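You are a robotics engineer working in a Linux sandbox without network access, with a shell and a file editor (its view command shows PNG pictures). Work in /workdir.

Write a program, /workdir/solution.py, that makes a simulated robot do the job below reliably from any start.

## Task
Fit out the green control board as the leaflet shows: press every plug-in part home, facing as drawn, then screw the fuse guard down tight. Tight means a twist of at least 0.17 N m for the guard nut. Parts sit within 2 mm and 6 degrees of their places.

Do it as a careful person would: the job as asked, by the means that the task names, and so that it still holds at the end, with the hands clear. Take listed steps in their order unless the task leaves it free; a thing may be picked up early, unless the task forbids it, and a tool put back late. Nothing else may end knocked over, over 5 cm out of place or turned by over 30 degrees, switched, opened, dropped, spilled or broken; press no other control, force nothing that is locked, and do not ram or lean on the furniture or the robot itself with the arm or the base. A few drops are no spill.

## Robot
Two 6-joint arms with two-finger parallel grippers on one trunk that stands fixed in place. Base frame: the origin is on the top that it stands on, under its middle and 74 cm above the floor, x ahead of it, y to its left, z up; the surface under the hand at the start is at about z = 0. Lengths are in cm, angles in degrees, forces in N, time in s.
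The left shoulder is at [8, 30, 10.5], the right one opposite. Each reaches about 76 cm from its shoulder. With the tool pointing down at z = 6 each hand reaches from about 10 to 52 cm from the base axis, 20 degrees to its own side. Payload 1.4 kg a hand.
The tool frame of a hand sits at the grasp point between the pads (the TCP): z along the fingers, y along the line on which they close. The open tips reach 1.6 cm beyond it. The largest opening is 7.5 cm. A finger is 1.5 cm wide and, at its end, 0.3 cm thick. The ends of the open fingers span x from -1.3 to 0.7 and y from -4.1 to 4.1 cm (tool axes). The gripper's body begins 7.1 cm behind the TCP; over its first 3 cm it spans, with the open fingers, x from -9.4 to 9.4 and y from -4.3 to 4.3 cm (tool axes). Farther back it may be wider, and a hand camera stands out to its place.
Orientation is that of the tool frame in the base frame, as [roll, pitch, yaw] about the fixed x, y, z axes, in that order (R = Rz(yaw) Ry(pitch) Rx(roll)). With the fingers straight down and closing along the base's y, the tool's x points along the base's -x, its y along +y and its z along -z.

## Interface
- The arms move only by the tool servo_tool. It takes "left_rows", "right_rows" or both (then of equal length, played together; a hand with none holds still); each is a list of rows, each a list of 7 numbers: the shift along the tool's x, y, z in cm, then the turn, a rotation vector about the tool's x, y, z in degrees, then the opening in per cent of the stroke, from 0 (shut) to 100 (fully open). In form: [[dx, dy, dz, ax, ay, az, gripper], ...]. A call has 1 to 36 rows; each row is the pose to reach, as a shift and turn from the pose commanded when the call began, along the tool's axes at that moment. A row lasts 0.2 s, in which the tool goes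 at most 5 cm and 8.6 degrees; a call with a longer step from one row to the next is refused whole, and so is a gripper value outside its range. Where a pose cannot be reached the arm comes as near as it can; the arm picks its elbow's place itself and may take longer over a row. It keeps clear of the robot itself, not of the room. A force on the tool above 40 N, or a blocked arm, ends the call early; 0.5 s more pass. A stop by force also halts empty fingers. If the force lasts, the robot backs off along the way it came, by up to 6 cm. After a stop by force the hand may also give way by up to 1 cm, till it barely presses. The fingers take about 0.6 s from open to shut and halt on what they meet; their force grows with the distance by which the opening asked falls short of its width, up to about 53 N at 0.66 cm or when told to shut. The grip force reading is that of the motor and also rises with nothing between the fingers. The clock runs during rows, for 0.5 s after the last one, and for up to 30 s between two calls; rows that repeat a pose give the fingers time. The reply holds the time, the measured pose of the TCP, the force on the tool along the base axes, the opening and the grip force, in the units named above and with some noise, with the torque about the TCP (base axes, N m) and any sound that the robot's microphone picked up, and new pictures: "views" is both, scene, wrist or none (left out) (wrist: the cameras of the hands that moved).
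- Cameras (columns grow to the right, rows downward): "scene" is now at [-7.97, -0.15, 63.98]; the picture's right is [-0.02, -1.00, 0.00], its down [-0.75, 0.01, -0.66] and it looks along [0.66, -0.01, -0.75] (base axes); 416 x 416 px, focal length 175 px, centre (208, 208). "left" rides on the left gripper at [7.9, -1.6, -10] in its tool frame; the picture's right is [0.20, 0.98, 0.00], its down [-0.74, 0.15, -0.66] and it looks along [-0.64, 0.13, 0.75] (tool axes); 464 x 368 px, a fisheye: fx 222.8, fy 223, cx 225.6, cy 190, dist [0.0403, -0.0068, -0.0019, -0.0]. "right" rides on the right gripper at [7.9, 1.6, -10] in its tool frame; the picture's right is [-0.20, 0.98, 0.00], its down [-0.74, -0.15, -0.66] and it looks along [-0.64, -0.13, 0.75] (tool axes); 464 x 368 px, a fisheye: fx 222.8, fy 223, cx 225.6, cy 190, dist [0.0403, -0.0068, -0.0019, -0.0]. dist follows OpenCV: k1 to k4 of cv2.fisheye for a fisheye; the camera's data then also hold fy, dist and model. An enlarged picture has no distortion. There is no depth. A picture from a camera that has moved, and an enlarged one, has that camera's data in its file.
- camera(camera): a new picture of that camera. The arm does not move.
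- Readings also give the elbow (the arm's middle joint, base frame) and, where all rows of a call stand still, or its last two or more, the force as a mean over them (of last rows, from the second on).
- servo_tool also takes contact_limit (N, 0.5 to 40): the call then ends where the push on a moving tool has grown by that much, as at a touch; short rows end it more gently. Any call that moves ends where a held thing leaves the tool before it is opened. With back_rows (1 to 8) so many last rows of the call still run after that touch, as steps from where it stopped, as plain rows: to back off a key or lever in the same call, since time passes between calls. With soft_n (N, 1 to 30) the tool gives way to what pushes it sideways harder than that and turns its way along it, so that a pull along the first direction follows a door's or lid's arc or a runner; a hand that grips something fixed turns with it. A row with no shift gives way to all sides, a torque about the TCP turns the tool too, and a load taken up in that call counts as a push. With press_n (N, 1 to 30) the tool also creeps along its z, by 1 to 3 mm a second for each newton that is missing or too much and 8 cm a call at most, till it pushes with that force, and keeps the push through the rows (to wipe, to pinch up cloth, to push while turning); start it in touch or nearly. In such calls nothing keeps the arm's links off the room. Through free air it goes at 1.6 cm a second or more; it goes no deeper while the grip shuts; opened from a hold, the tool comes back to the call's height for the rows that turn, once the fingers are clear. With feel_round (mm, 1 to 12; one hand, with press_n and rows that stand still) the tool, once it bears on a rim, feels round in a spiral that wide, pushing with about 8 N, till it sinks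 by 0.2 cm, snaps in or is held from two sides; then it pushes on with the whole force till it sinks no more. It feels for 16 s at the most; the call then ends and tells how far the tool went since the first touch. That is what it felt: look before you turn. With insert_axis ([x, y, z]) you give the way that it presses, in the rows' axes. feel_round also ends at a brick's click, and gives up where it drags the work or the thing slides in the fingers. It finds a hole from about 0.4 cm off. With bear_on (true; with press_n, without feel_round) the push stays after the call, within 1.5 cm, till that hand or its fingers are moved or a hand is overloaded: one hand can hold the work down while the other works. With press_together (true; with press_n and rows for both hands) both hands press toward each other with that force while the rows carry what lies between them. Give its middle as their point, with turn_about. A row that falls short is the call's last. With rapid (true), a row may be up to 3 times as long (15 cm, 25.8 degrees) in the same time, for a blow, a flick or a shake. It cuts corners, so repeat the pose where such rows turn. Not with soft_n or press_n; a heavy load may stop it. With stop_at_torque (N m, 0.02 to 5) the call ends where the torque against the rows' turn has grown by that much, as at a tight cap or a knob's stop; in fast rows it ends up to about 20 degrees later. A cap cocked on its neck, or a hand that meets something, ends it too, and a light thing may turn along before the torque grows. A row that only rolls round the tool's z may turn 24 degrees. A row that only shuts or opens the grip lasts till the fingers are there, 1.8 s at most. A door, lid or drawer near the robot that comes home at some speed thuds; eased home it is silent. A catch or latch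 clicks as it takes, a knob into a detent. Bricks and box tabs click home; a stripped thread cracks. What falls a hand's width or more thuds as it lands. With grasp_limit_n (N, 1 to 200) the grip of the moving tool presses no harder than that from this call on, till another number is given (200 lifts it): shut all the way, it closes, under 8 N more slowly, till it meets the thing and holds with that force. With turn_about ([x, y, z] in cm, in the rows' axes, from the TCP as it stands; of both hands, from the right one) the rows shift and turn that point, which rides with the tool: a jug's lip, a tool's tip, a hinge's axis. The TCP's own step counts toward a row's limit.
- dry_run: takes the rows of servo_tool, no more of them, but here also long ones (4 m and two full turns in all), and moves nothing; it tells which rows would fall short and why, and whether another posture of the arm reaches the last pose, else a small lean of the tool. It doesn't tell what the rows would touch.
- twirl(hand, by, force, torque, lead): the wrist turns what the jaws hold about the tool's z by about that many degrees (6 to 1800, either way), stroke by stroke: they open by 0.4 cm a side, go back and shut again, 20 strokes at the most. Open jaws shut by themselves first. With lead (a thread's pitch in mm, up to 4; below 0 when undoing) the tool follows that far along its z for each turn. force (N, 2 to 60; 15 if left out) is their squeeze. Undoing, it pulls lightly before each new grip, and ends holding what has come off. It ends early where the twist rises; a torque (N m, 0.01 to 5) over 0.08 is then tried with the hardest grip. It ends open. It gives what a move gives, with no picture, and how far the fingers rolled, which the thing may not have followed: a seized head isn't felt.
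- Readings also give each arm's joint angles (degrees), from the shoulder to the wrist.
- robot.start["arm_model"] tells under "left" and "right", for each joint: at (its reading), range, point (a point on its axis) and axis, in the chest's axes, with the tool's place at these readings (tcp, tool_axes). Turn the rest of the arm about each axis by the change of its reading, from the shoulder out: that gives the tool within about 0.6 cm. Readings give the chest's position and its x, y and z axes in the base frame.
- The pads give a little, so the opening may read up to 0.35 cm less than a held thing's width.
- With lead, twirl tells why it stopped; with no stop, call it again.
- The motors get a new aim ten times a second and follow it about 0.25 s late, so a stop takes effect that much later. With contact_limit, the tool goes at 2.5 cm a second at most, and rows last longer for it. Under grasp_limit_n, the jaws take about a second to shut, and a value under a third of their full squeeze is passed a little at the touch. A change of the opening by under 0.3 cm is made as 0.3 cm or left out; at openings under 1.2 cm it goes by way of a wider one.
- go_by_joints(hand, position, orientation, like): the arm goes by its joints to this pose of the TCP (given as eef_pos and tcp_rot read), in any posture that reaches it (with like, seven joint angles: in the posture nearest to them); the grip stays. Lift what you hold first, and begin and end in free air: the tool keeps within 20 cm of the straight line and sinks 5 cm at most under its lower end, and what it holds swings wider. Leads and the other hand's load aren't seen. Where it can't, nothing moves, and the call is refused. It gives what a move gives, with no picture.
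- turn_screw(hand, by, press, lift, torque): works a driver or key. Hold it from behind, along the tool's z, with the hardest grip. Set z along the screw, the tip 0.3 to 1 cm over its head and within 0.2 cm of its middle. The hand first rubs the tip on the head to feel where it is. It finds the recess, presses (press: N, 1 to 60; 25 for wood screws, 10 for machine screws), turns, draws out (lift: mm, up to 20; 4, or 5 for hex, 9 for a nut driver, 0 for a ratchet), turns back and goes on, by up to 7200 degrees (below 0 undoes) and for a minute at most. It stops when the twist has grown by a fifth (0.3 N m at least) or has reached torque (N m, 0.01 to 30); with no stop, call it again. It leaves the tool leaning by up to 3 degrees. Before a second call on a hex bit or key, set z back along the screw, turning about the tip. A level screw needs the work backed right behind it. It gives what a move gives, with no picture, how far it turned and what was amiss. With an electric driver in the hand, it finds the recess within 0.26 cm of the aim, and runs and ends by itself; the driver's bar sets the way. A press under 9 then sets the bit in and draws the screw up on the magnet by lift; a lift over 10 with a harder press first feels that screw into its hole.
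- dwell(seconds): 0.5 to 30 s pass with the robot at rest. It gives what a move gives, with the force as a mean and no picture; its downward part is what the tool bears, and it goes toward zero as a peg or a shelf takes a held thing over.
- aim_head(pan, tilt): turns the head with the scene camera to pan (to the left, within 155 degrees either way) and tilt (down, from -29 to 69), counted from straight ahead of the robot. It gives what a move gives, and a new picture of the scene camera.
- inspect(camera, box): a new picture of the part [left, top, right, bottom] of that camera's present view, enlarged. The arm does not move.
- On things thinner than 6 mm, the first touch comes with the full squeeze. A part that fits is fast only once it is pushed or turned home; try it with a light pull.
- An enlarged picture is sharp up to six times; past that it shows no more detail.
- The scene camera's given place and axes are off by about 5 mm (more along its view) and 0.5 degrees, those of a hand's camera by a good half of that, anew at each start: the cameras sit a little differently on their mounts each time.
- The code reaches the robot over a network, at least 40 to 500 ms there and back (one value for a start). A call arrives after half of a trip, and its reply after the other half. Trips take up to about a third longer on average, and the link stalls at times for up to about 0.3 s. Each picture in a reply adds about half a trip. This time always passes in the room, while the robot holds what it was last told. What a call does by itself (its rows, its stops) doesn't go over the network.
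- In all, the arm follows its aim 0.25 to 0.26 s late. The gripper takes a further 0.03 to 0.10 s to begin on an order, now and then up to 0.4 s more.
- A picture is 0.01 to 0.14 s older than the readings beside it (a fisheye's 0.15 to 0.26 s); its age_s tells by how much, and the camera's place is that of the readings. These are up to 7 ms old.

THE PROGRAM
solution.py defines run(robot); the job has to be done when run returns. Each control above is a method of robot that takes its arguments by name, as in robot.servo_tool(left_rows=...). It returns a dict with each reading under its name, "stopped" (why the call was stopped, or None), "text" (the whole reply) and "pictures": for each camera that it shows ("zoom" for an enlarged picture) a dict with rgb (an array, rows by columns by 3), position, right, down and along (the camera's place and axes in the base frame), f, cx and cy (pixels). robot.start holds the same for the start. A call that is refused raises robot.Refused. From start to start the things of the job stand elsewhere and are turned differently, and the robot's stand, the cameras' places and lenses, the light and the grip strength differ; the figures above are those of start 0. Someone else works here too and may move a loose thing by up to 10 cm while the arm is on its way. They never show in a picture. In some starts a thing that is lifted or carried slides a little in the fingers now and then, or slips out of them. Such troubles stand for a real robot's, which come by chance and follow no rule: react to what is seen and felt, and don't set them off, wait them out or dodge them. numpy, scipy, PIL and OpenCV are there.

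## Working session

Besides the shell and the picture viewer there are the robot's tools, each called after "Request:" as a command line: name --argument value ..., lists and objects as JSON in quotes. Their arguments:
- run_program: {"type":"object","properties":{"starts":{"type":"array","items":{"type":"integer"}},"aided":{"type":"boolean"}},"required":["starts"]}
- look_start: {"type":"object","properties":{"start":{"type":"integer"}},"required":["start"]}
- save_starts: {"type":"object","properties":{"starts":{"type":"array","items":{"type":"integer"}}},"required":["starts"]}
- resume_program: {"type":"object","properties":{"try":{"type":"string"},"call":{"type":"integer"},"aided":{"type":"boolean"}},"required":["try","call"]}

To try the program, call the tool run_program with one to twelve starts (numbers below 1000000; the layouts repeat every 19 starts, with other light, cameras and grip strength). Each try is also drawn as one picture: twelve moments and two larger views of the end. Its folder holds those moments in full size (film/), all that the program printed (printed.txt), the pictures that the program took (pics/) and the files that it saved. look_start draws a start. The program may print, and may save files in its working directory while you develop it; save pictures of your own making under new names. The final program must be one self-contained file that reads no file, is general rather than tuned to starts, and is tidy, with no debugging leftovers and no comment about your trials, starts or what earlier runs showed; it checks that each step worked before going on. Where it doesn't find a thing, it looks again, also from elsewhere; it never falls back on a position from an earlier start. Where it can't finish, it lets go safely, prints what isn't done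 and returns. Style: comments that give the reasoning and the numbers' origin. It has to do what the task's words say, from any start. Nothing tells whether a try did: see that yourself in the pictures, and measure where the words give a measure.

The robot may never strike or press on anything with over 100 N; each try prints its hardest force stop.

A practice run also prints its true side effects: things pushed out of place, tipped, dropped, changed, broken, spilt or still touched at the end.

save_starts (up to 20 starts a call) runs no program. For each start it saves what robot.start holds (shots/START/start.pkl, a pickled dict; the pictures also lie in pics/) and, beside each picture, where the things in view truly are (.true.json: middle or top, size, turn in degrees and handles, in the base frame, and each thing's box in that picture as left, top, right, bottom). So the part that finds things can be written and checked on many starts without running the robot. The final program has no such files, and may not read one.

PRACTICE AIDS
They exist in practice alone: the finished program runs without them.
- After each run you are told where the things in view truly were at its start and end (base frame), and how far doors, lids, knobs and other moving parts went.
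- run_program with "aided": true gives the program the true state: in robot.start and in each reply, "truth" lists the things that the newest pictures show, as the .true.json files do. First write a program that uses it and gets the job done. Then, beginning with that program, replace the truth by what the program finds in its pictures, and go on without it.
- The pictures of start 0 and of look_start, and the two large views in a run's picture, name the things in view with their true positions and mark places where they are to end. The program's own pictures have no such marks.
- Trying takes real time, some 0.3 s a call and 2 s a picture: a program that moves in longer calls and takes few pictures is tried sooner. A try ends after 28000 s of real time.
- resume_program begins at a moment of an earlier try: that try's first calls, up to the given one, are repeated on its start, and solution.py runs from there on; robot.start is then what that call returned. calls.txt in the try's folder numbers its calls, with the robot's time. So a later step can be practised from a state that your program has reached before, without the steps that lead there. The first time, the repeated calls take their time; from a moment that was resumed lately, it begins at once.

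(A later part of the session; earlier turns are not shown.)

```bash
cd /workdir; ls; wc -l src/*.py; ls runs | tail -20; cat dev/build.py
```

```text
F
L
__pycache__
dev
mont.py
pics
runs
shots
solution.py
src
src_v5
src_v6
src_v7
src_v8
src_v9
start0
tmp
   196 src/a_geometry.py
    71 src/b_colours.py
   100 src/c_models.py
   393 src/d_vision.py
    83 src/e_arms.py
   273 src/f_table.py
    98 src/g_room.py
   434 src/h_motion.py
   341 src/i_plan.py
    73 src/j_calibration.py
   475 src/k_cell.py
   469 src/l_job.py
  3006 total
020_start24
022_start24
023_start24
024_start103
024_start108
024_start109
024_start111
025_start111
026_start103
026_start108
026_start109
026_start111
027_start124
027_start125
027_start127
027_start130
028_start159
028_start161
028_start162
028_start168
"""python build.py [final | watchdog_seconds [extra.py]]"""
import glob,sys,re
src=''.join(open(f).read() for f in sorted(glob.glob('/workdir/src/*.py')))
if sys.argv[1]=='final':
    src=''.join(l for l in src.splitlines(True) if not re.match(r'\s*trace(_\w+)?\(',l))
else:
    src="import os\nos.environ['OMP_NUM_THREADS']=os.environ['OPENBLAS_NUM_THREADS']='1'\n"+src
    for f in sys.argv[2:]: src+='\n'+open(f).read()
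    src+='\nWATCHDOG=%s\n'%sys.argv[1]+open('/workdir/dev/hooks.py').read()
open('/workdir/solution.py','w').write(src); compile(src,'solution.py','exec'); print(len(src.splitlines()),'lines')
```

```bash
cd /workdir; cat src/k_cell.py
```

```text
# ----------------------------------------------------------------------------------------------
# The work place: both arms, and what is known of the things in it
# ----------------------------------------------------------------------------------------------

class Cell:
    def __init__(self, robot):
        self.link = Link(robot)
        self.arms = left, right = [Arm(self.link, name) for name in BASES]
        left.other, right.other = right, left
        self.board, self.things = None, []
        self.ground, self.clutter = Terrain(FOOTING), []
        self.head_error = np.eye(4)
        # Names and places of parts that proved not to be there, and places where something unknown lies.
        self.barred, self.suspects = [], []

    def holder(self, thing):
        return next((arm for arm in self.arms if arm.held is thing), None)

    def lying(self):
        return [thing for thing in self.things if not self.holder(thing)]

    def loose(self):
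        return [thing for thing in self.lying() if thing.loose]

    def missing(self):
        """The names of the parts whose whereabouts are not known."""
        return list((Counter(name for name, _ in STEPS) - Counter(thing.name for thing in self.things)).elements())

    def lose(self, arm):
        self.things.remove(arm.held)
        arm.held = None

    def models(self, *without):
        return [thing.model for thing in self.lying() if thing not in without]

    def terrain(self, *without, clutter=True):
        return Terrain(self.models(*without) + self.clutter * clutter, self.ground)

    def firm(self, thing):
        """What a part may be lying on."""
        return Terrain([t.model for t in self.lying() if t is not thing and (not t.loose or t.name == "guard")])

    # ------------------------------------------------------------------ going about

    def travel(self, arm, joints, terrain=None):
        """Go to some joint angles. The other arm gets out of the way first, unless it holds something."""
        terrain, other = terrain or self.terrain(), arm.other
        if not other.held and np.abs(other.joints - AWAY)[1:].max() > 6:
            self.go(other, AWAY, terrain)
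        self.go(arm, joints, terrain)

    def go(self, arm, joints, terrain):
        way = arm.route(joints, terrain, arm.other.bulk()) if arm.leeway(joints) > 0 else None
        if way is None:
            raise NoWay(f"the {arm.name} arm has no free way")
        trace("go", arm.name, len(way), joints)
        for step in way:
            # The wrist creeps on for half a second, and a picture taken then wouldn't match the readings.
            arm.glide(step, 5 if step is way[-1] else 1)

    def park(self, pan=0):
        terrain = self.terrain()
        for arm in self.arms:
            joints = AWAY + [pan * np.sign(arm.base[1, 3]), 0, 0, 0, 0, 0]
            if np.abs(arm.joints - joints).max() > 6:
                self.go(arm, joints, terrain)

    def look_from(self, arm, joints, costs, terrain, low=CEILING - 1):
        """Go to the cheapest of these postures that has room."""
        order, tries = np.argsort(costs)[:1200], 0
        for few in np.split(order, range(20, len(order), 20)) if len(order) else []:
            bulk = arm.bulk(joints[few])
            roomy = few[(bulk.room(terrain) > 2) & (bulk.points[..., 2].min(1) > low)]
            if len(roomy) and tries < 3:
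                tries += 1
                with suppress(NoWay):
                    return self.travel(arm, joints[roomy[0]], terrain)
        raise Trouble(f"the {arm.name} hand has nowhere to look from")

    # ------------------------------------------------------------------ seeing from the head

    def overview(self):
        """The table as the head sees it, enlarged five times, from the arms' feet to the far edge."""
        side = self.link.robot.start["pictures"]["scene"]["rgb"].shape[0] // 5
        tiles = [self.link.enlarge("scene", (u, v, u + side, v + side))
                 for v in (128, 128 + side) for u in range(0, 5 * side, side)]
        trace_keep("tiles", tiles)
        return panorama(tiles, 5, self.head_error)

    def strangeness(self, view):
        balls = []
        for arm in self.arms:
            bulk = arm.bulk()
            balls += [*zip(bulk.balls, RADII + 0.3), *((point, 1.8) for point in bulk.points)]
        return Strangeness(view, FOOTING + self.models(), balls)

    def begin(self):
        """Raise the arms, find the board, and learn the arms' errors from it."""
        for arm in self.arms:
            arm.find_aim()
            arm.glide(arm.joints - [0, 20, 0, 0, 0, 0])
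            arm.glide(AWAY)
        for pan in (0, 25, -25):
            self.link.call("aim_head", pan=pan, tilt=58)
            view = self.overview()
            fit = find_fixture(view, "board", FOOTING)
            trace_fit("board", fit)
            if fit.support > 0.5:
                break
        else:
            raise Trouble("the board is nowhere to be seen")
        self.board = Thing("board", laid_flat(view, fit.frame))
        self.things = [self.board]
        self.things += [Thing(name, laid_flat(view, find_fixture(view, name, FOOTING + self.models()).frame))
                        for name in ("rack", "tray")]
        self.ground = Terrain(FOOTING, self.strangeness(view).keep_out)
        calibration = Calibration(self.arms, self.board)
        for arm in self.arms:
            self.calibrate(arm, calibration)

    def calibrate(self, arm, calibration):
        board, terrain, been, greys = self.board, self.terrain(), [], []
        for opening in (7, 1.5, 3, 7, 2, 4, 7):
            joints, sights = lookouts(arm, board.middle, (28, 30), 50)
            # Each posture should differ from the earlier ones in as many joints as may be.
            novelty = np.min([np.sqrt(np.abs(joints - j) @ np.diag([2, 1, 1, 1, 1.5, 0.5])).sum(1) for j in been]
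                             or [-sights[:, 2]], 0)
            arm.opening = opening
            # Till the errors are known, the hand may be 4 cm from where it is read.
            self.look_from(arm, joints, -novelty, terrain, CEILING + 4)
            been.append(arm.joints)
            view = arm.look(board.middle, 17)
            pixels = grid(40, view.size[0] / 40).reshape(-1, 2) + view.size / 2
            bare = view.cast(pixels, self.models() + [arm.fingers])[1] < 0
            bare &= self.ground.over(view.on_level(pixels), 0.1) > -0.1
            if bare.sum() > 100:
                greys.append(mat_colour(sample(view.rgb, pixels[bare]) * arm.grey))
                arm.grey = np.median(greys, 0)
                view = View(view.picture, view.camera, arm.grey)
            yaw = np.degrees(np.arctan2(board.frame[1, 0], board.frame[0, 0]))
            guess = find_flat(view, board.shape, FLAT_SIGNS["board"], [arm.fingers], board.middle[:2], (6, 6),
                              yaw + np.arange(-9, 10, 3))
            fit = Fit([view], board.shape, guess, [arm.fingers], 1.5, (2, 2, 2, 5, 5, 5))
            fit = Fit([view], board.shape, fit.frame, [arm.fingers], 0.6, (2, 2, 2, 5, 5, 5))
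            trace_fit("calibration", fit)
            if fit.support > 0.45:
                calibration.add(arm, fit)
            if opening < 5:
                fit = Fit([arm.look(carry(arm.tool, -Z), 4.5)], *arm.fingers, reach=0.6, spread=(0.4,) * 3 + (0.6,) * 3,
                          pivot=arm.tool[:3, 3])
                trace_fit("fingers", fit)
                if fit.support > 0.3:
                    calibration.add(arm, fit)
            calibration.solve()
        if calibration.count(arm) < 3:
            raise Trouble(f"the {arm.name} hand's camera doesn't find the board")

    def survey(self):
        """Find the loose things anew, from the head."""
        self.park()
        self.link.call("aim_head", pan=0, tilt=58)
        view, earlier = self.overview(), self.loose()
        fixtures = {thing.name: thing for thing in self.things if thing.name in ("rack", "tray")}
        self.things = [t for t in self.things if t not in earlier and t.name not in fixtures]
        # The board doesn't move, so where it seems to, the head's camera is off.
        fit = Fit([view], *self.board.model, self.models(self.board), 1.5, (0.6,) * 6, pivot=view.eye)
        trace_fit("head", fit)
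        error = self.board.frame @ inverse(fit.frame)
        self.head_error, view.camera = error @ self.head_error, error @ view.camera
        for name, fixture in fixtures.items():
            fit = find_fixture(view, name, FOOTING + self.models())
            trace(name, fit.support, fit.frame[:3, 3])
            self.things.append(Thing(name, laid_flat(view, fit.frame)) if fit.support > 0.3 else fixture)
        for thing in earlier:
            thing.sharp = False
        self.suspects = []
        strangeness = self.glean(view, self.barred, earlier)
        self.ground = Terrain(FOOTING, strangeness.keep_out)
        self.clutter = [(LUMP, shift(x, y)) for x, y, _ in strangeness.clutter()]
        self.suspects += strangeness.spots(1, 0.5, 30, 4)

    def glean(self, view, barred=(), earlier=()):
        """Add those of the missing parts that show in a view. A mere patch of a part's colour is worth a closer look."""
        if "guard" in self.missing() and not view.close:
            fit = find_guard(view, self.models(), Terrain(self.models()))
            if fit and fit.support > 0.4:
                self.things.append(Thing("guard", fit.frame))
            else:
                self.things += [thing for thing in earlier if thing.name == "guard"]
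        strangeness = self.strangeness(view)
        for thing in strangeness.parts([name for name in self.missing() if name != "guard"], barred, earlier):
            thing.sure &= not view.close
            self.things.append(thing)
        self.suspects[:0] = [place for name in set(self.missing()) - {"guard"} for place in strangeness.coloured(name, 1)]
        trace_view("survey", view, self.models())
        trace("survey", *[f"{t.name}{'' if t.sure else '?'} {t.middle.round(1)}" for t in self.loose()], "MISSING", *self.missing())
        return strangeness

    def confirm(self):
        """Look closely at each part that is only a guess. If it is false, some other part may be lying there."""
        for thing in self.loose():
            if not thing.sure and thing in self.things:
                with suppress(Trouble):
                    self.examine(thing)
                if thing not in self.things:
                    self.suspects.insert(0, thing.middle)

    def scan(self, lacking, scanned):
        """Look at each suspect place once, with a hand's camera, for as long as a part is lacking."""
        self.confirm()
        while self.suspects and lacking() and len(scanned) < 36:
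            place = self.suspects.pop(0)
            if all(norm(place - other) > 3 for other in scanned):
                scanned.append(place)
                trace("scan", place)
                with suppress(Trouble):
                    self.glean(self.look_round(place, 8, (20, 30), 20, 1)[1][0])
                self.confirm()

    def search(self, name=None):
        """Find the loose parts anew, and at least all that have a name.

        What the head doesn't make out is sought from closer by, and behind the arms.
        """
        def lacking():
            return name in self.missing() if name else self.missing()

        scanned = []
        self.survey()
        self.scan(lacking, scanned)
        for pan in (40, -40):
            if lacking():
                self.park(pan)
                self.glean(self.overview(), self.barred)
                self.scan(lacking, scanned)
        self.suspects += [carry(thing.frame, (x, y, 1.5)) for thing in self.things if thing.name in FIXTURES
                          for x in (-6, 6) for y in (-5, 5)]
        self.suspects += [np.array([x, side * y, 1.0]) for side in (1, -1) for x, y in ((16, 24), (17, 37), (7, 45))]
        self.scan(lacking, scanned)

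    # ------------------------------------------------------------------ seeing from a hand

    def around(self, point, *without):
        return [thing.model for thing in self.lying()
                if thing not in without and norm(thing.middle - point) < thing.shape.reach + 12]

    def look_round(self, point, half, distances, lean, count):
        """The nearer arm, if it has room, and its views of a place: one leaning from upright, the next well apart."""
        terrain, arms = self.terrain(), sorted(self.arms, key=lambda arm: norm(arm.base[:3, 3] - point))
        for more, arm in ((more, arm) for more in (0, 1, 2) for arm in arms):
            joints, sights = lookouts(arm, point, distances + more * np.array([-2, 4]), 50 + 5 * more, more > 0)
            rays, views = unit(sights), []
            hidden = (terrain.over(point - sights[:, None] * np.linspace(0.2, 1, 15)[:, None], 0.5) < 0).any(1)
            costs = ((np.degrees(np.arccos(-rays[:, 2])) - lean) / 40) ** 2 + norm(sights) / 5 + 5 * hidden
            with suppress(Trouble):
                for _ in range(count):
                    self.look_from(arm, joints, costs + np.abs(joints - arm.joints).max(1, initial=0) / 70, terrain)
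                    views.append(arm.look(point, half))
                    costs += np.abs(np.degrees(np.arccos(0.999 * rays @ unit(point - views[0].eye))) - 38) / 6
                return arm, views
        raise Trouble("neither hand has anywhere to look from")

    def align(self, views, point):
        """Make close views and the fixtures near a point agree. The board is fixed, and all lie flat on the table."""
        for fixture in self.things:
            if fixture.name in FIXTURES and fixture.distance(point) < 4:
                fit = Fit(views, *fixture.model, self.around(point, fixture), 0.7, (0.4, 0.4, 0.3, 0.2, 0.2, 0.7),
                          pivot=point, slack=0.12)
                trace_fit(fixture.name, fit)
                if fit.support > 0.4:
                    if fixture is not self.board:
                        fixture.frame = shift(z=point[2] - fit.pivot[2]) @ fit.frame
                    for view, seen in zip(views, fit.frames):
                        view.camera = fixture.frame @ inverse(seen) @ view.camera

    def examine(self, thing, doubt=1.6):
        """Look from two sides at a part that is within doubt of its place. Learn its pose, and its neighbours'."""
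        guard = thing.name == "guard"
        views = self.look_round(thing.middle, thing.shape.reach + doubt + 1.9, (24, 30) if guard else (19, 28), 0, 2)[1]
        self.align(views, thing.middle)
        near = [t for t in self.loose()
                if t is not thing and norm(t.middle - thing.middle) < min(thing.shape.reach, 3) + t.shape.reach + 3]
        others, firm = self.around(thing.middle, thing, *near), self.firm(thing)
        if guard:
            fit = Fit(views, *thing.model, others, 1.2, (1, 1, 0.5, 2, 2, 4), slack=0.1)
        else:
            fit = recognise(views, thing.shape, thing.middle, doubt, others, [thing.frame], slack=0.12, terrain=firm)
        trace_fit("examine " + thing.name, fit)
        middle = carry(fit.frame, thing.shape.middle)
        twins = [t for t in self.lying() if t is not thing and t.name in PARTS and norm(t.middle - middle) < 1.2]
        if fit.support < 0.42 or fit.merit < 1 or any(not twin.loose for twin in twins):
            self.things.remove(thing)
            self.barred.append((thing.name, thing.middle))
            raise Trouble(f"there is no {thing.name} where one seemed to be")
        self.things = [t for t in self.things if t not in twins]
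        for view, seen in zip(views, fit.frames):
            view.camera = fit.frame @ inverse(seen) @ view.camera
        thing.place(fit.frame)
        for neighbour in near:
            shows = all(view.inside(view.project(neighbour.middle), 10) for view in views)
            if shows and neighbour.name != "guard" and neighbour not in twins:
                fit = recognise(views, neighbour.shape, neighbour.middle, 1.0, self.around(thing.middle, neighbour),
                                [neighbour.frame], count=5, terrain=firm)
                trace_fit("neighbour " + neighbour.name, fit)
                if fit.support > 0.4:
                    neighbour.frame = fit.frame
                    self.rest(neighbour)
        self.follow(thing, views, thing.frame, self.around(thing.middle, thing), (0.2,) * 3 + (4,) * 3)
        self.rest(thing)
        thing.sure = thing.sharp = True

    def rest(self, thing):
        """A part neither floats nor sinks in, which is surer than the height that the pictures give."""
        firm, points = self.firm(thing), carry(thing.frame, skin(thing.shape))
        sunk, afloat = -firm.over(points, -0.3).min(), firm.over(points, 0.2).min()
        trace("rest", thing.name, sunk, afloat)
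        thing.frame = shift(z=sunk if 0 < sunk < 0.7 else -afloat if 0 < afloat < 0.6 else 0) @ thing.frame

    def follow(self, thing, views, guess, others, spread, axes=None):
        """Fit a part near a guess. Gives how far from it the part is, in cm and degrees.

        Some parts differ only in a stripe or a pin when turned, so what each view says of that adds up.
        """
        # A wide search may settle on the wrong edges, so it has to do clearly better than a narrow one.
        narrow, wide = (Fit(views, thing.shape, guess, others, reach, spread, axes) for reach in (0.18, 0.7))
        first = wide if wide.merit > narrow.merit + 0.25 and wide.support > narrow.support + 0.04 else narrow
        if first.support < 0.5:
            far = sought(views, thing.shape, guess, others, spread, axes, lambda fit: fit.merit)
            trace("far", first.support, first.merit, far.support, far.merit)
            first = far if far.merit > first.merit + 0.5 and far.support > first.support + 0.08 else first
        fits = {a: Fit(views, thing.shape, first.frame @ turn(a * Z), others, 0.3, spread, axes) if a else first
                for a in thing.facings}
        for a, fit in fits.items():
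            thing.facings[a] += fit.merit
        best = max(thing.facings, key=thing.facings.get)
        fit = fits[best]
        trace("facings", thing.name, *thing.facings.values(), "narrow", narrow.support, narrow.merit, "wide", wide.support, wide.merit)
        thing.facings = {(a - best) % 360: merit for a, merit in thing.facings.items()}
        thing.frame = fit.frame
        if fit.support < 0.5 and thing.name != "guard":
            again = recognise(views, thing.shape, thing.middle, 1.2, others, [fit.frame], depth=0.3)
            trace("again", fit.support, fit.merit, again.support, again.merit)
            if again.merit > fit.merit + 1.2 and again.support > fit.support + 0.1:
                fit = again
                thing.place(fit.frame)
        trace_fit("follow " + thing.name, fit, guess)
        if fit.support < 0.3:
            raise Trouble(f"the {thing.name} isn't where it should be")
        return np.array([norm(thing.middle - carry(guess, thing.shape.middle)), thing.shape.differ(guess, thing.frame)])

    def look_in_hand(self, arm, margin=0.0):
        """Measure how a hand holds its part. The pads keep it centred and square between them.

        Gives whether it lies much as thought, and the views.
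        """
        thing, tool = arm.held, arm.tool
        if arm.width < arm.grasp.width - 0.55:
            self.lose(arm)
            raise Trouble(f"the {thing.name} has slipped out")
        views = close_ups(arm, thing, arm.load, margin)
        others = self.around(tool[:3, 3]) + [a.fingers for a in self.arms]
        moved = self.follow(thing, views, arm.load, others, (0.2, 0.1, 0.2, 2, 4, 2), tool[:3, :3])
        trace("in hand", (thing.middle - carry(arm.load, thing.shape.middle)) @ tool[:3, :3], spin_of(thing.frame @ inverse(arm.load)) @ tool[:3, :3])
        arm.correct_grasp(arm.load, thing.frame)
        return (moved < (0.4, 8)).all(), views

    def sight_lying(self, arm, thing):
        """Measure a part from the hand that is about to pick it up. False: it lies otherwise than thought."""
        others = self.around(thing.middle, thing) + [arm.fingers]
        moved = self.follow(thing, close_ups(arm, thing, thing.frame, 1), thing.frame, others, (0.3, 0.3, 0.22, 2, 2, 2))
        trace("sighted", moved)
        return (moved < (1.6, 14)).all()

    def sight_offered(self, arm, thing, again):
        """The same for a part in the other hand. The two arms' readings may be a centimetre apart.

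        One picture tells poorly how far off a thing is. So each hand's camera finds the other hand's
        fingers, and the two lines of sight are crossed.
        """
        giver = arm.other
        error = thing.middle - carry(giver.load, thing.shape.middle)
        views = {arm: arm.look(carry(thing.frame, giver.grasp.centre), min(thing.shape.reach, 4) + 2),
                 giver: giver.look(carry(arm.tool, Z) - error, 4)}
        # Dark fingers before a dark hand are easily mistaken, so at first they are sought together with the part.
        both = Shape(giver.fingers[0].solids + [Solid(carry(inverse(giver.grasp.frame), solid.corners), solid.stuff)
                                                for solid in thing.shape.solids])
        for reach in (0.35, 0.25) if again else (None, 0.35, 0.25):
            crossings, misses = [], []
            for hand, sign in ((arm, 1), (giver, -1)):
                view, shape, tool = views[hand], hand.other.fingers[0], shift(*sign * error) @ hand.other.tool
                tips, spread = carry(tool, Z), (0.7, 0.7, 0.02, 1.5, 1.5, 1.5)
                axes, others = swing(Z, tips - view.eye), [hand.fingers]
                if hand is arm and reach != 0.25:
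                    shape = both
                else:
                    others.append((thing.shape, shift(*error * (hand is arm)) @ giver.load))
                if reach:
                    fit = Fit([view], shape, tool, others, reach, spread, axes, tips)
                else:
                    fit = sought([view], shape, tool, others, spread, axes, lambda fit: fit.count, tips)
                trace_fit("fingers of " + hand.other.name, fit) if reach == 0.25 else None
                if fit.support > 0.3:
                    crossings.append(axes[:, :2] @ axes[:, :2].T)
                    misses.append(crossings[-1] @ (sign * (fit.pivot - tips)))
            if not misses:
                raise Trouble("the hands don't see each other")
            error = error + np.linalg.solve(0.03 * np.eye(3) + sum(crossings), sum(misses))
        thing.frame = seen = shift(*error) @ giver.load
        trace("offered", error, len(misses))
        if thing.name == "guard":
            return True
        # What the giver's camera told least well of the part is its distance.
        axes = swing(Z, thing.middle - error - views[giver].eye)
        others = [arm.fingers, (giver.fingers[0], seen @ giver.grasp.frame)]
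        moved = self.follow(thing, [views[arm]], seen, others, (0.06, 0.06, 0.3, 2, 2, 2), axes)
        trace("sighted", moved)
        if moved[0] < 0.6 or moved[1] > 14:
            giver.correct_grasp(seen, thing.frame)
        return (moved < (0.6, 14)).all()

    def comes_along(self, arm, rack, rise):
        """Whether the rack has risen with a part that a hand has lifted from it by rise; None if that doesn't show."""
        place, others = carry(arm.load, arm.held.shape.middle) - rise * Z, [arm.fingers, (arm.held.shape, arm.load)]
        views, spread = [arm.look(place, 6)], (0.4, 0.4, 0.4, 4, 4, 1)
        fit = max((Fit(views, rack.shape, shift(z=z) @ rack.frame, others, 0.6, spread, pivot=place + z * Z)
                   for z in (0, rise)), key=lambda fit: fit.support)
        trace_fit("lifted rack", fit)
        trace("rack rose", fit.pivot - place, rise)
        return bool(fit.pivot[2] - place[2] > 0.5 * rise) if fit.support > 0.4 else None

    def see_seat(self, arm, views, seat, height):
        """A seat's pose as a hand's camera sees the board round it, which takes out what is left of the arm's error."""
        place = carry(self.board.frame @ seat, height * Z)
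        others = self.around(place, self.board) + [arm.fingers] + ([arm.held.model] if arm.held else [])
        spread = (0.3, 0.3, 0.3, 0.4, 0.4, 0.4)
        fit = Fit(views, *self.board.model, others, 0.45, spread, pivot=place)
        if fit.support < 0.45:
            far = sought(views, *self.board.model, others, spread, None, lambda fit: fit.count, place)
            trace("far", fit.support, far.support)
            fit = far if far.support > fit.support + 0.1 else fit
        trace_fit("seat", fit)
        trace("board off", fit.pivot - place, spin_of(fit.frame @ inverse(self.board.frame)))
        if fit.support < 0.25:
            raise Trouble("the board doesn't show round the seat")
        return fit.frame @ seat

    def see_fitted(self, arm, thing, seat):
        """Gives a seat's pose and how high over it its part is, which is endless if that isn't there."""
        thing.frame = self.board.frame @ seat
        views = close_ups(arm, thing, thing.frame, 2.5)
        place = self.see_seat(arm, views, seat, 0)
        others = self.around(thing.middle, thing) + [arm.fingers]
        fit = max((Fit(views, thing.shape, shift(z=height) @ place, others, 0.35, (0.04, 0.04, 0.5, 3, 3, 3))
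                   for height in (0, 0.55)), key=lambda fit: fit.merit)
        trace_fit("seated", fit)
        trace("seated", carry(inverse(place), fit.frame[:3, 3]), spin_of(inverse(place) @ fit.frame))
        return place, fit.frame[2, 3] - place[2, 3] if fit.support > 0.25 and fit.merit > 0.5 else np.inf


LUMP = Shape([box("print", (1, 1), (0, 3))])


def close_ups(arm, thing, frame, margin):
    """Views of a part that is thought to be at a pose. Of the guard it is the ends that count."""
    if thing.name == "guard":
        return [arm.look(carry(frame, (x, 0, 0.4)), 3.5 + margin) for x, _ in STUDS]
    return [arm.look(carry(frame, thing.shape.middle), thing.shape.reach + 0.8 + margin)]


def laid_flat(view, frame):
    """The pose that looks the same in a far view and lies on the table."""
    yaw = np.degrees(np.arctan2(frame[1, 0], frame[0, 0]))
    return pose(spin(yaw * Z), view.on_level(view.project(frame[:3, 3])))
```

```bash
cd /workdir; cat src/l_job.py
```

```text
# ----------------------------------------------------------------------------------------------
# Putting a part in its seat
# ----------------------------------------------------------------------------------------------

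class Fitting:
    """A hand with a part, and the seat where that belongs."""

    def __init__(self, cell, arm, seat):
        self.cell, self.arm, self.seat = cell, arm, seat
        self.place, self.top = cell.board.frame @ seat, entry(arm.held.name)
        self.approach = Approach(arm, self.over(self.top), -Z)

    def over(self, height):
        """The tool's pose with the part this high over its seat."""
        return shift(z=height) @ self.place @ self.arm.grasp.frame

    @property
    def height(self):
        return self.arm.load[2, 3] - self.place[2, 3]

    @property
    def aside(self):
        return norm(self.arm.load[:2, 3] - self.place[:2, 3])

    def look(self, height):
        """Measure the part and its seat in the same pictures. False: the part has moved in the fingers."""
        same, views = self.cell.look_in_hand(self.arm, 2.5)
        self.place = self.cell.see_seat(self.arm, views, self.seat, height)
        return same

    def run(self):
        """Fit the part, and keep hold of it. False: how to hold it needs planning anew."""
        arm, name = self.arm, self.arm.held.name
        finish = {"standoff": self.slide_on, "guard": self.lay_on, "nut": self.thread_on}.get(name, self.press_home)
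        self.cell.travel(arm, arm.joints_for(self.over(self.top + 2.8)))
        for _ in range(3):
            self.approach.run(self.over(self.top + 1.2))
            if not self.look(self.top):
                return False
            self.approach.settle(self.over(self.top + 0.5), 0.12)
            if finish():
                arm.relax()
                return True
            arm.relax()
            arm.slide(self.over(self.top + 1.2))
        raise Trouble(f"the {name} doesn't go in")

    def tap(self):
        """Come down lightly. A touch lands within about a millimetre, which is also about what the holes forgive.

        Gives whether the part went 2 mm in, and whether it came down where it should.
        """
        aside, short = self.approach.run(self.over(self.top - 0.3), 0.8, 3.5)
        trace_off("tap", self.arm, self.place)
        return short < 0.08 and aside < 0.3, aside < 0.07

    def enter(self):
        """If the part doesn't go in where the pictures say, feel round for the hole."""
        for _ in range(3):
            entered, on_aim = self.tap()
            if entered:
                return
            if on_aim:
                break
        self.arm.feel(8)
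        trace_off("felt", self.arm, self.place)

    def press_home(self):
        """Plug-in parts take up to 30 N, and snap as they go home."""
        link = self.cell.link
        link.heard = ""
        self.enter()
        for force in (16, 25, 32):
            # Pins that are still on top of the socket are not to be forced.
            if "snap" in link.heard or force > 16 and self.height > self.top - 0.22:
                break
            self.arm.press(force, self.arm.load[:3, 3])
            trace_off("press", self.arm, self.place)
        return "snap" in link.heard

    def slide_on(self):
        """A standoff slides freely down its stud."""
        arm = self.arm
        self.enter()
        if self.aside > 0.35:
            return False
        arm.slide(shift(z=-self.height - 0.2) @ arm.tool, 0.6)
        trace_off("slid", arm, self.place)
        if self.height > 0.2:
            arm.press(6, arm.load[:3, 3])
            trace_off("press", arm, self.place)
        return self.height < 0.3 and self.aside < 0.45

    def lay_on(self):
        """If only one of the guard's holes has found its stud, swing the guard about that till the other does."""
        arm = self.arm
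        any(self.tap()[0] for _ in range(6))
        for swing_by in (2.5, 3.5, 4.5, 0):
            arm.slide(shift(z=-self.height) @ arm.tool, 0.4)
            self.look(0.4)
            holes = carry(arm.load, [(x, 0, 0) for x, _ in STUDS])
            heights = holes[:, 2] - self.place[2, 3]
            trace_off("guard", arm, self.place)
            trace("ends", heights)
            if heights.max() < 0.55 and self.aside < 0.3:
                return True
            if heights.min() > 0.8 or not swing_by:
                return False
            arm.swivel(holes[heights.argmin()], np.outer(swing_by * wave(24), Z))

    def thread_on(self):
        """A nut sinks only 2 mm on to its stud. A small turn starts the thread, which holds against a light pull."""
        arm = self.arm
        for touch in range(3):
            self.tap()
            if touch == 2:
                arm.feel(8)
                arm.press(5, arm.load[:3, 3])
            arm.swivel(arm.load[:3, 3], np.outer([*eased(8), 1], -20 * Z))
            trace_off("turned", arm, self.place)
            if not arm.lifts():
                return True
        return False


# ----------------------------------------------------------------------------------------------
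# The job
# ----------------------------------------------------------------------------------------------

# A degenerate view or pose may upset the arithmetic, which a new try cures as it does other trouble.
SETBACKS = (Trouble, ArithmeticError, LookupError, ValueError, cv2.error)
PATIENCE = 14
# The cost of a grasp that is less sure to work than a nudge and a better grasp.
POOR = 7.0


class Job(Cell):

    # ------------------------------------------------------------------ taking hold and letting go

    def take(self, arm, thing, grasp, skew=np.eye(4)):
        """Close a hand on a part that lies, or that the other hand offers, unless it lies otherwise than thought."""
        giver, hold, run_in = self.holder(thing), grasp.frame @ skew, grasp.dip + 0.9
        arm.opening, tool = float(grasp.wide), thing.frame @ hold
        arm.failures.append(tool)
        self.travel(arm, arm.joints_for(tool @ shift(z=-run_in - 2.1)))
        approach = Approach(arm, tool, tool[:3, 2])
        for near in (False, True):
            if not (self.sight_offered(arm, thing, near) if giver else self.sight_lying(arm, thing)):
                thing.sharp = False
                arm.failures.pop()
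                return arm.slide(tool @ shift(z=-run_in - 2.1))
            tool = thing.frame @ hold
            if not near:
                approach.settle(tool @ shift(z=-run_in), 0.25)
        aside, short = approach.run(tool, run_in)
        if aside > 1 or short > 0.55:
            raise Trouble(f"the fingers have met something by the {thing.name}")
        if aside < 0.18 and short > 0.12:
            arm.lean(short * tool[:3, 2])
        for least, most in ((0.18, 1.0), (0.33, 0.65)):
            if least < norm(carry(inverse(tool), arm.tool[:3, 3])[:2]) < most:
                arm.slide(tool, 0.5)
        x, y, z = carry(inverse(tool), arm.tool[:3, 3])
        trace("arrived", np.array([x, y, z]), gap(arm.tool, tool)[1], arm.force)
        if np.hypot(x, y) > 0.38 or not -0.35 < z < 0.7:
            raise Trouble(f"the fingers don't get round the {thing.name}")
        arm.grip(0)
        trace("shut", arm.width, grasp.width)
        if not grasp.width - 0.5 < arm.width < max(grasp.width + 0.3, grasp.wide - 0.7):
            arm.grip(grasp.wide)
            raise Trouble(f"the fingers missed the {thing.name}")
        arm.held, arm.grasp = thing, replace(grasp, frame=grasp.frame @ shift(x, 0, z))
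        if giver:
            self.let_go(giver)
        else:
            for other in self.loose():
                other.sharp = False
            self.lift_out(arm)
        self.look_in_hand(arm)
        arm.failures.pop()

    def lift_out(self, arm):
        """Lift a part by 3 cm. If it is jammed between the rack's blocks, rock it till the rack lets go."""
        rack, tool = next(thing for thing in self.things if thing.name == "rack"), arm.tool
        if rack.distance(carry(arm.load, skin(arm.held.shape))) < 0.4:
            arm.slide(shift(z=1.4) @ tool)
            for angle in (7, 11, 15, None):
                jammed = self.comes_along(arm, rack, arm.tool[2, 3] - tool[2, 3])
                if jammed is False or jammed is None and angle != 7:
                    break
                if not angle:
                    arm.slide(tool)
                    self.let_go(arm)
                    raise Trouble("the rack doesn't let go")
                arm.swivel(carry(arm.load, arm.held.shape.middle), np.kron(np.eye(3), angle * wave(12)[:, None]))
        arm.slide(shift(z=3) @ tool, 1.0)

    def let_go(self, arm):
        """Open a hand no more than needed, and draw it off along its fingers."""
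        arm.held.frame, arm.held.sharp, arm.held = arm.load, False, None
        arm.grip(arm.grasp.wide)
        arm.slide(arm.tool @ shift(z=-arm.grasp.dip - 2), 0.9)

    def put_down(self, arm):
        tool = resting_place(arm, self.terrain()) @ arm.grasp.frame
        trace("put down", arm.held.name, tool[:3, 3])
        self.travel(arm, arm.joints_for(shift(z=3) @ tool))
        Approach(arm, tool, -Z).run(tool, 2.0)
        self.let_go(arm)

    def pick_anyhow(self, thing, most=np.inf):
        """Try for a part with any grasp that costs no more than most. False: there is no room for one."""
        for clutter in (True, False):
            way = any_pick(self.arms, thing, self.terrain(thing, clutter=clutter), most)
            if way:
                arm, grasp, skew = way
                trace("anyhow", thing.name, arm.name, grasp.cost, spin_of(skew), grasp.dip)
                self.take(arm, thing, grasp, skew)
                return True
        return False

    def nudge(self, thing):
        """Push a part toward where it can be picked up, as one draws a coin nearer. False: there is no way to."""
        way = any_nudge(self.arms, thing, self.terrain(thing, clutter=False))
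        if not way:
            return False
        (arm, tool, push), middle = way, thing.middle
        trace("nudge", thing.name, arm.name, middle, tool[:3, 3], tool[:3, 2], push)
        arm.opening = 1.5
        arm.failures.append(tool)
        self.travel(arm, arm.joints_for(shift(z=3) @ tool))
        if self.sight_lying(arm, thing):
            tool = shift(*thing.middle - middle) @ tool
            arm.grip(0, 10)
            approach = Approach(arm, tool, -Z)
            approach.settle(shift(z=1.8) @ tool, 0.3)
            approach.run(tool, 1.8)
            arm.slide(shift(*push) @ tool, 0.5)
            trace("nudged", arm.tool[:3, 3] - tool[:3, 3] - push, arm.force)
            arm.slide(shift(*0.85 * push) @ tool)
            arm.slide(shift(z=3) @ arm.tool, 1.0)
            thing.frame = shift(*3 * unit(push)) @ thing.frame
        self.examine(thing, 3.2)
        arm.failures.pop()
        return True

    def set_aside(self, thing):
        """Move a part that is in the way to a free place. False: it can't be picked up."""
        for _ in range(3):
            if not thing.sharp:
                self.examine(thing)
            if not self.pick_anyhow(thing):
                break
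            if self.holder(thing):
                self.put_down(self.holder(thing))
                return True
        return False

    def crowding(self, thing, frame, within):
        """The other loose parts that lie near a part when it has this pose, the nearest first."""
        distances = {t: t.distance(carry(frame, skin(thing.shape))) for t in self.loose() if t is not thing}
        return sorted((t for t in distances if distances[t] < within), key=distances.get)

    def plan(self, thing, seats):
        """How to get a part from where it is into one of some poses.

        Gives the arm and grasp for each hold, the giver's joints at the first hand-over, and the pose's index.
        """
        holder, holds = self.holder(thing), grasps(thing.name)
        if holder:
            holds = Grasp.joined([holds, replace(holder.grasp, cost=0.0)[None]])
        for clutter in (True, False):
            terrain = self.terrain(thing, clutter=clutter)
            starts = {arm: np.full(len(holds.cost), np.inf) if holder else pick_costs(arm, thing, holds, terrain)
                      for arm in self.arms}
            if holder:
                starts[holder][-1] = 0
            ends = {arm: seat_costs(arm, thing.name, seats, holds, terrain) for arm in self.arms}
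            trace("plan", thing.name, *[f"{h.name} {starts[h].min():.1f} {ends[h][0].min():.1f}" for h in ends])
            for cost, chain in chains(holds, starts, {arm: ends[arm][0] for arm in ends})[:40]:
                meetings = [meeting(giver, holds[a], holds[b], terrain) for (giver, a), (_, b) in zip(chain, chain[1:])]
                if all(joints is not None for joints in meetings):
                    trace("chain", cost, *[f"{h.name} w {holds.width[i]:.1f} dip {holds.dip[i]:.1f} z {holds.frame[i, :3, 2].round(1)}" for h, i in chain])
                    arm, last = chain[-1]
                    return [(a, holds[i]) for a, i in chain], next(iter(meetings), None), ends[arm][1][last]
        return [], None, None

    def bring(self, thing, seats):
        """Get a part into a hand, with a grasp that will do for one of its seats. Gives that arm and the seat."""
        for _ in range(10):
            holder = self.holder(thing)
            if not holder and not thing.sharp:
                self.examine(thing)
            chain, joints, index = self.plan(thing, self.board.frame @ seats)
            if holder and len(chain) == 1:
                return holder, seats[index]
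            if holder and chain:
                self.travel(holder, joints)
                if self.look_in_hand(holder)[0]:
                    self.take(holder.other, thing, chain[1][1])
            elif holder:
                self.put_down(holder)
            elif chain:
                self.take(chain[0][0], thing, chain[0][1])
            elif not (self.pick_anyhow(thing, POOR) or self.nudge(thing) or self.pick_anyhow(thing)
                      or any(map(self.set_aside, self.crowding(thing, thing.frame, 4)))):
                raise Trouble(f"there is no room to pick up the {thing.name}")
        raise Trouble(f"the {thing.name} doesn't come to lie well in a hand")

    # ------------------------------------------------------------------ the leaflet's steps

    def near_seat(self, name, seat):
        """The parts of a name that are not fitted elsewhere, the nearest to a seat first."""
        distances = {t: norm(t.middle - carry(self.board.frame @ seat, t.shape.middle)) for t in self.things if t.name == name}
        return sorted((t for t in distances if t.loose or distances[t] < 1), key=lambda t: (t.loose, distances[t]))

    def check_fitted(self, arm, thing, seat):
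        """See that a part is down in its seat, now that the hand is off it. A nut starts 6 mm up its thread."""
        height = self.see_fitted(arm, thing, seat)[1]
        thing.loose = height > {"standoff": 0.45, "guard": 0.4, "nut": 0.95}.get(thing.name, 0.2)

    def fit(self, thing, seat):
        if not self.holder(thing):
            # A part that lies close to a seat is in the fingers' way, and would be boxed in once that is filled.
            for other in self.crowding(thing, self.board.frame @ seat, 2.2):
                if other in self.things:
                    self.set_aside(other)
        seats = seat @ thing.shape.alike
        arm, chosen = self.bring(thing, seats[::2] if len(seats) > 2 else seats)
        if Fitting(self, arm, chosen).run():
            # The snap has told that a plug-in part is home.
            thing.loose = thing.name in ("standoff", "guard", "nut")
            try:
                self.let_go(arm)
            finally:
                thing.frame = self.board.frame @ seat
            if thing.loose:
                self.check_fitted(arm, thing, seat)
            if thing.loose:
                raise Trouble(f"the {thing.name} hasn't stayed in its seat")

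    def screw_down(self, nut, seat):
        """Run a nut down its stud and make it tight, with the hand that can turn farther there."""
        terrain, place = self.terrain(nut), (self.board.frame @ seat)[:3, 3]
        winder = max((Winder(arm, place, 0.6, terrain) for arm in self.arms), key=lambda w: w.span)
        arm = winder.arm
        trace("winder", arm.name, winder.span)
        if winder.span < 40:
            raise Trouble("neither hand can turn the nut")
        arm.opening = winder.OPEN
        self.travel(arm, arm.joints_for(winder.tools(winder.first, 3.5)))
        winder.approach.run(winder.tools(winder.first, 1.5))
        place, height = self.see_fitted(arm, nut, seat)
        if height > 1.1:
            nut.loose = True
            raise Trouble("the nut isn't on its stud")
        winder.place, winder.height = place[:3, 3], np.clip(height, 0, 0.65)
        # Six turns take it down; ten leave room for slipping.
        tight = any((not winder.stroke() or winder.height == 0) and winder.tighten()
                    for _ in range(int(3600 / winder.span) + 1))
        arm.grip(winder.OPEN)
        arm.slide(shift(z=2.5) @ arm.tool)
        if not tight or self.see_fitted(arm, nut, seat)[1] > 0.35:
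            raise Trouble("the nut isn't down tight")

    def draw_out(self, arm, terrain):
        """Stop pushing, and draw a hand out of where it is: straight up with a part, else along its fingers."""
        if arm.held:
            rise = min(1.5 - terrain.over(arm.bulk().points, 0.5).min(), 7)
            if rise > 0:
                arm.relax()
                if not arm.lifts():
                    self.let_go(arm)
                elif rise > 1.3:
                    arm.slide(shift(z=rise - 1.3) @ arm.tool)
        elif arm.opening < arm.width - 0.4 or arm.bulk().room(terrain, arm.other.bulk()) < 1.2:
            arm.relax()
            arm.grip(max(arm.opening, arm.width + 0.9 * (arm.opening < arm.width - 0.4)))
            arm.slide(arm.tool @ shift(z=-3.5))

    def back_off(self):
        """See what the hands still hold, and get them into free air, if need be by the way that they came."""
        for arm in sorted(self.arms, key=lambda arm: bool(arm.held)):
            if arm.held and arm.width < arm.grasp.width - 0.55:
                self.lose(arm)
            try:
                self.draw_out(arm, self.terrain())
            except Trouble:
                arm.glide(arm.haven)

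    def recover(self, name, seat, troubles):
        """Make a new start on a step. A hold gets one more chance; then the part is set down and found anew."""
        self.back_off()
        for arm in self.arms:
            if arm.held and (arm.held.name != name or troubles % 2 == 0 and name != "guard"):
                self.put_down(arm)
        if any(arm.held for arm in self.arms):
            return
        # The part may have got into its seat after all.
        place = carry(self.board.frame @ seat, PARTS[name].middle)
        for thing in self.near_seat(name, seat)[:1]:
            if thing.loose and norm(thing.middle - place) < 1.5:
                self.check_fitted(self.look_round(place, 3, (19, 28), 40, 1)[0], thing, seat)
        self.search(name)

    def step(self, name, seat, troubles):
        """Work on a step. True: it is done."""
        things = self.near_seat(name, seat)
        if not things:
            raise Trouble(f"no {name} is in sight")
        # If one of several parts that are alike gives trouble, another may not.
        thing = next((t for t in things if not t.loose or self.holder(t)), things[troubles // 3 % len(things)])
        if thing.loose:
            self.fit(thing, seat)
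        if name == "nut" and not thing.loose:
            self.screw_down(thing, seat)
        return not thing.loose

    def achieve(self, name, seat):
        troubles, shaken = 0, False
        for _ in range(2 * PATIENCE):
            trace("STEP", name, troubles)
            try:
                if shaken:
                    self.recover(name, seat, troubles)
                shaken = False
                if self.step(name, seat, troubles):
                    return True
            except SETBACKS as trouble:
                print(f"Trouble with the {name}: {trouble}")
                trace_trouble(trouble)
                troubles, shaken = troubles + 1, True
                if troubles == PATIENCE:
                    break
        return False

    def leave(self):
        """Let go safely and take the hands away."""
        self.back_off()
        for arm in self.arms:
            if arm.held:
                self.put_down(arm)
        self.park()

    def run(self):
        steps = list(STEPS)
        if retried(self.begin) and retried(self.search):
            while steps and self.achieve(*steps[0]):
                del steps[0]
        retried(self.leave)
        print("Not done: " + ", ".join(name for name, _ in steps) if steps else "All parts are fitted, and the nuts are tight.")


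def retried(action):
    for _ in range(3):
        try:
            action()
            return True
        except SETBACKS as trouble:
            print(f"Trouble: {trouble}")
            trace_trouble(trouble)
    return False


def run(robot):
    Job(robot).run()
```

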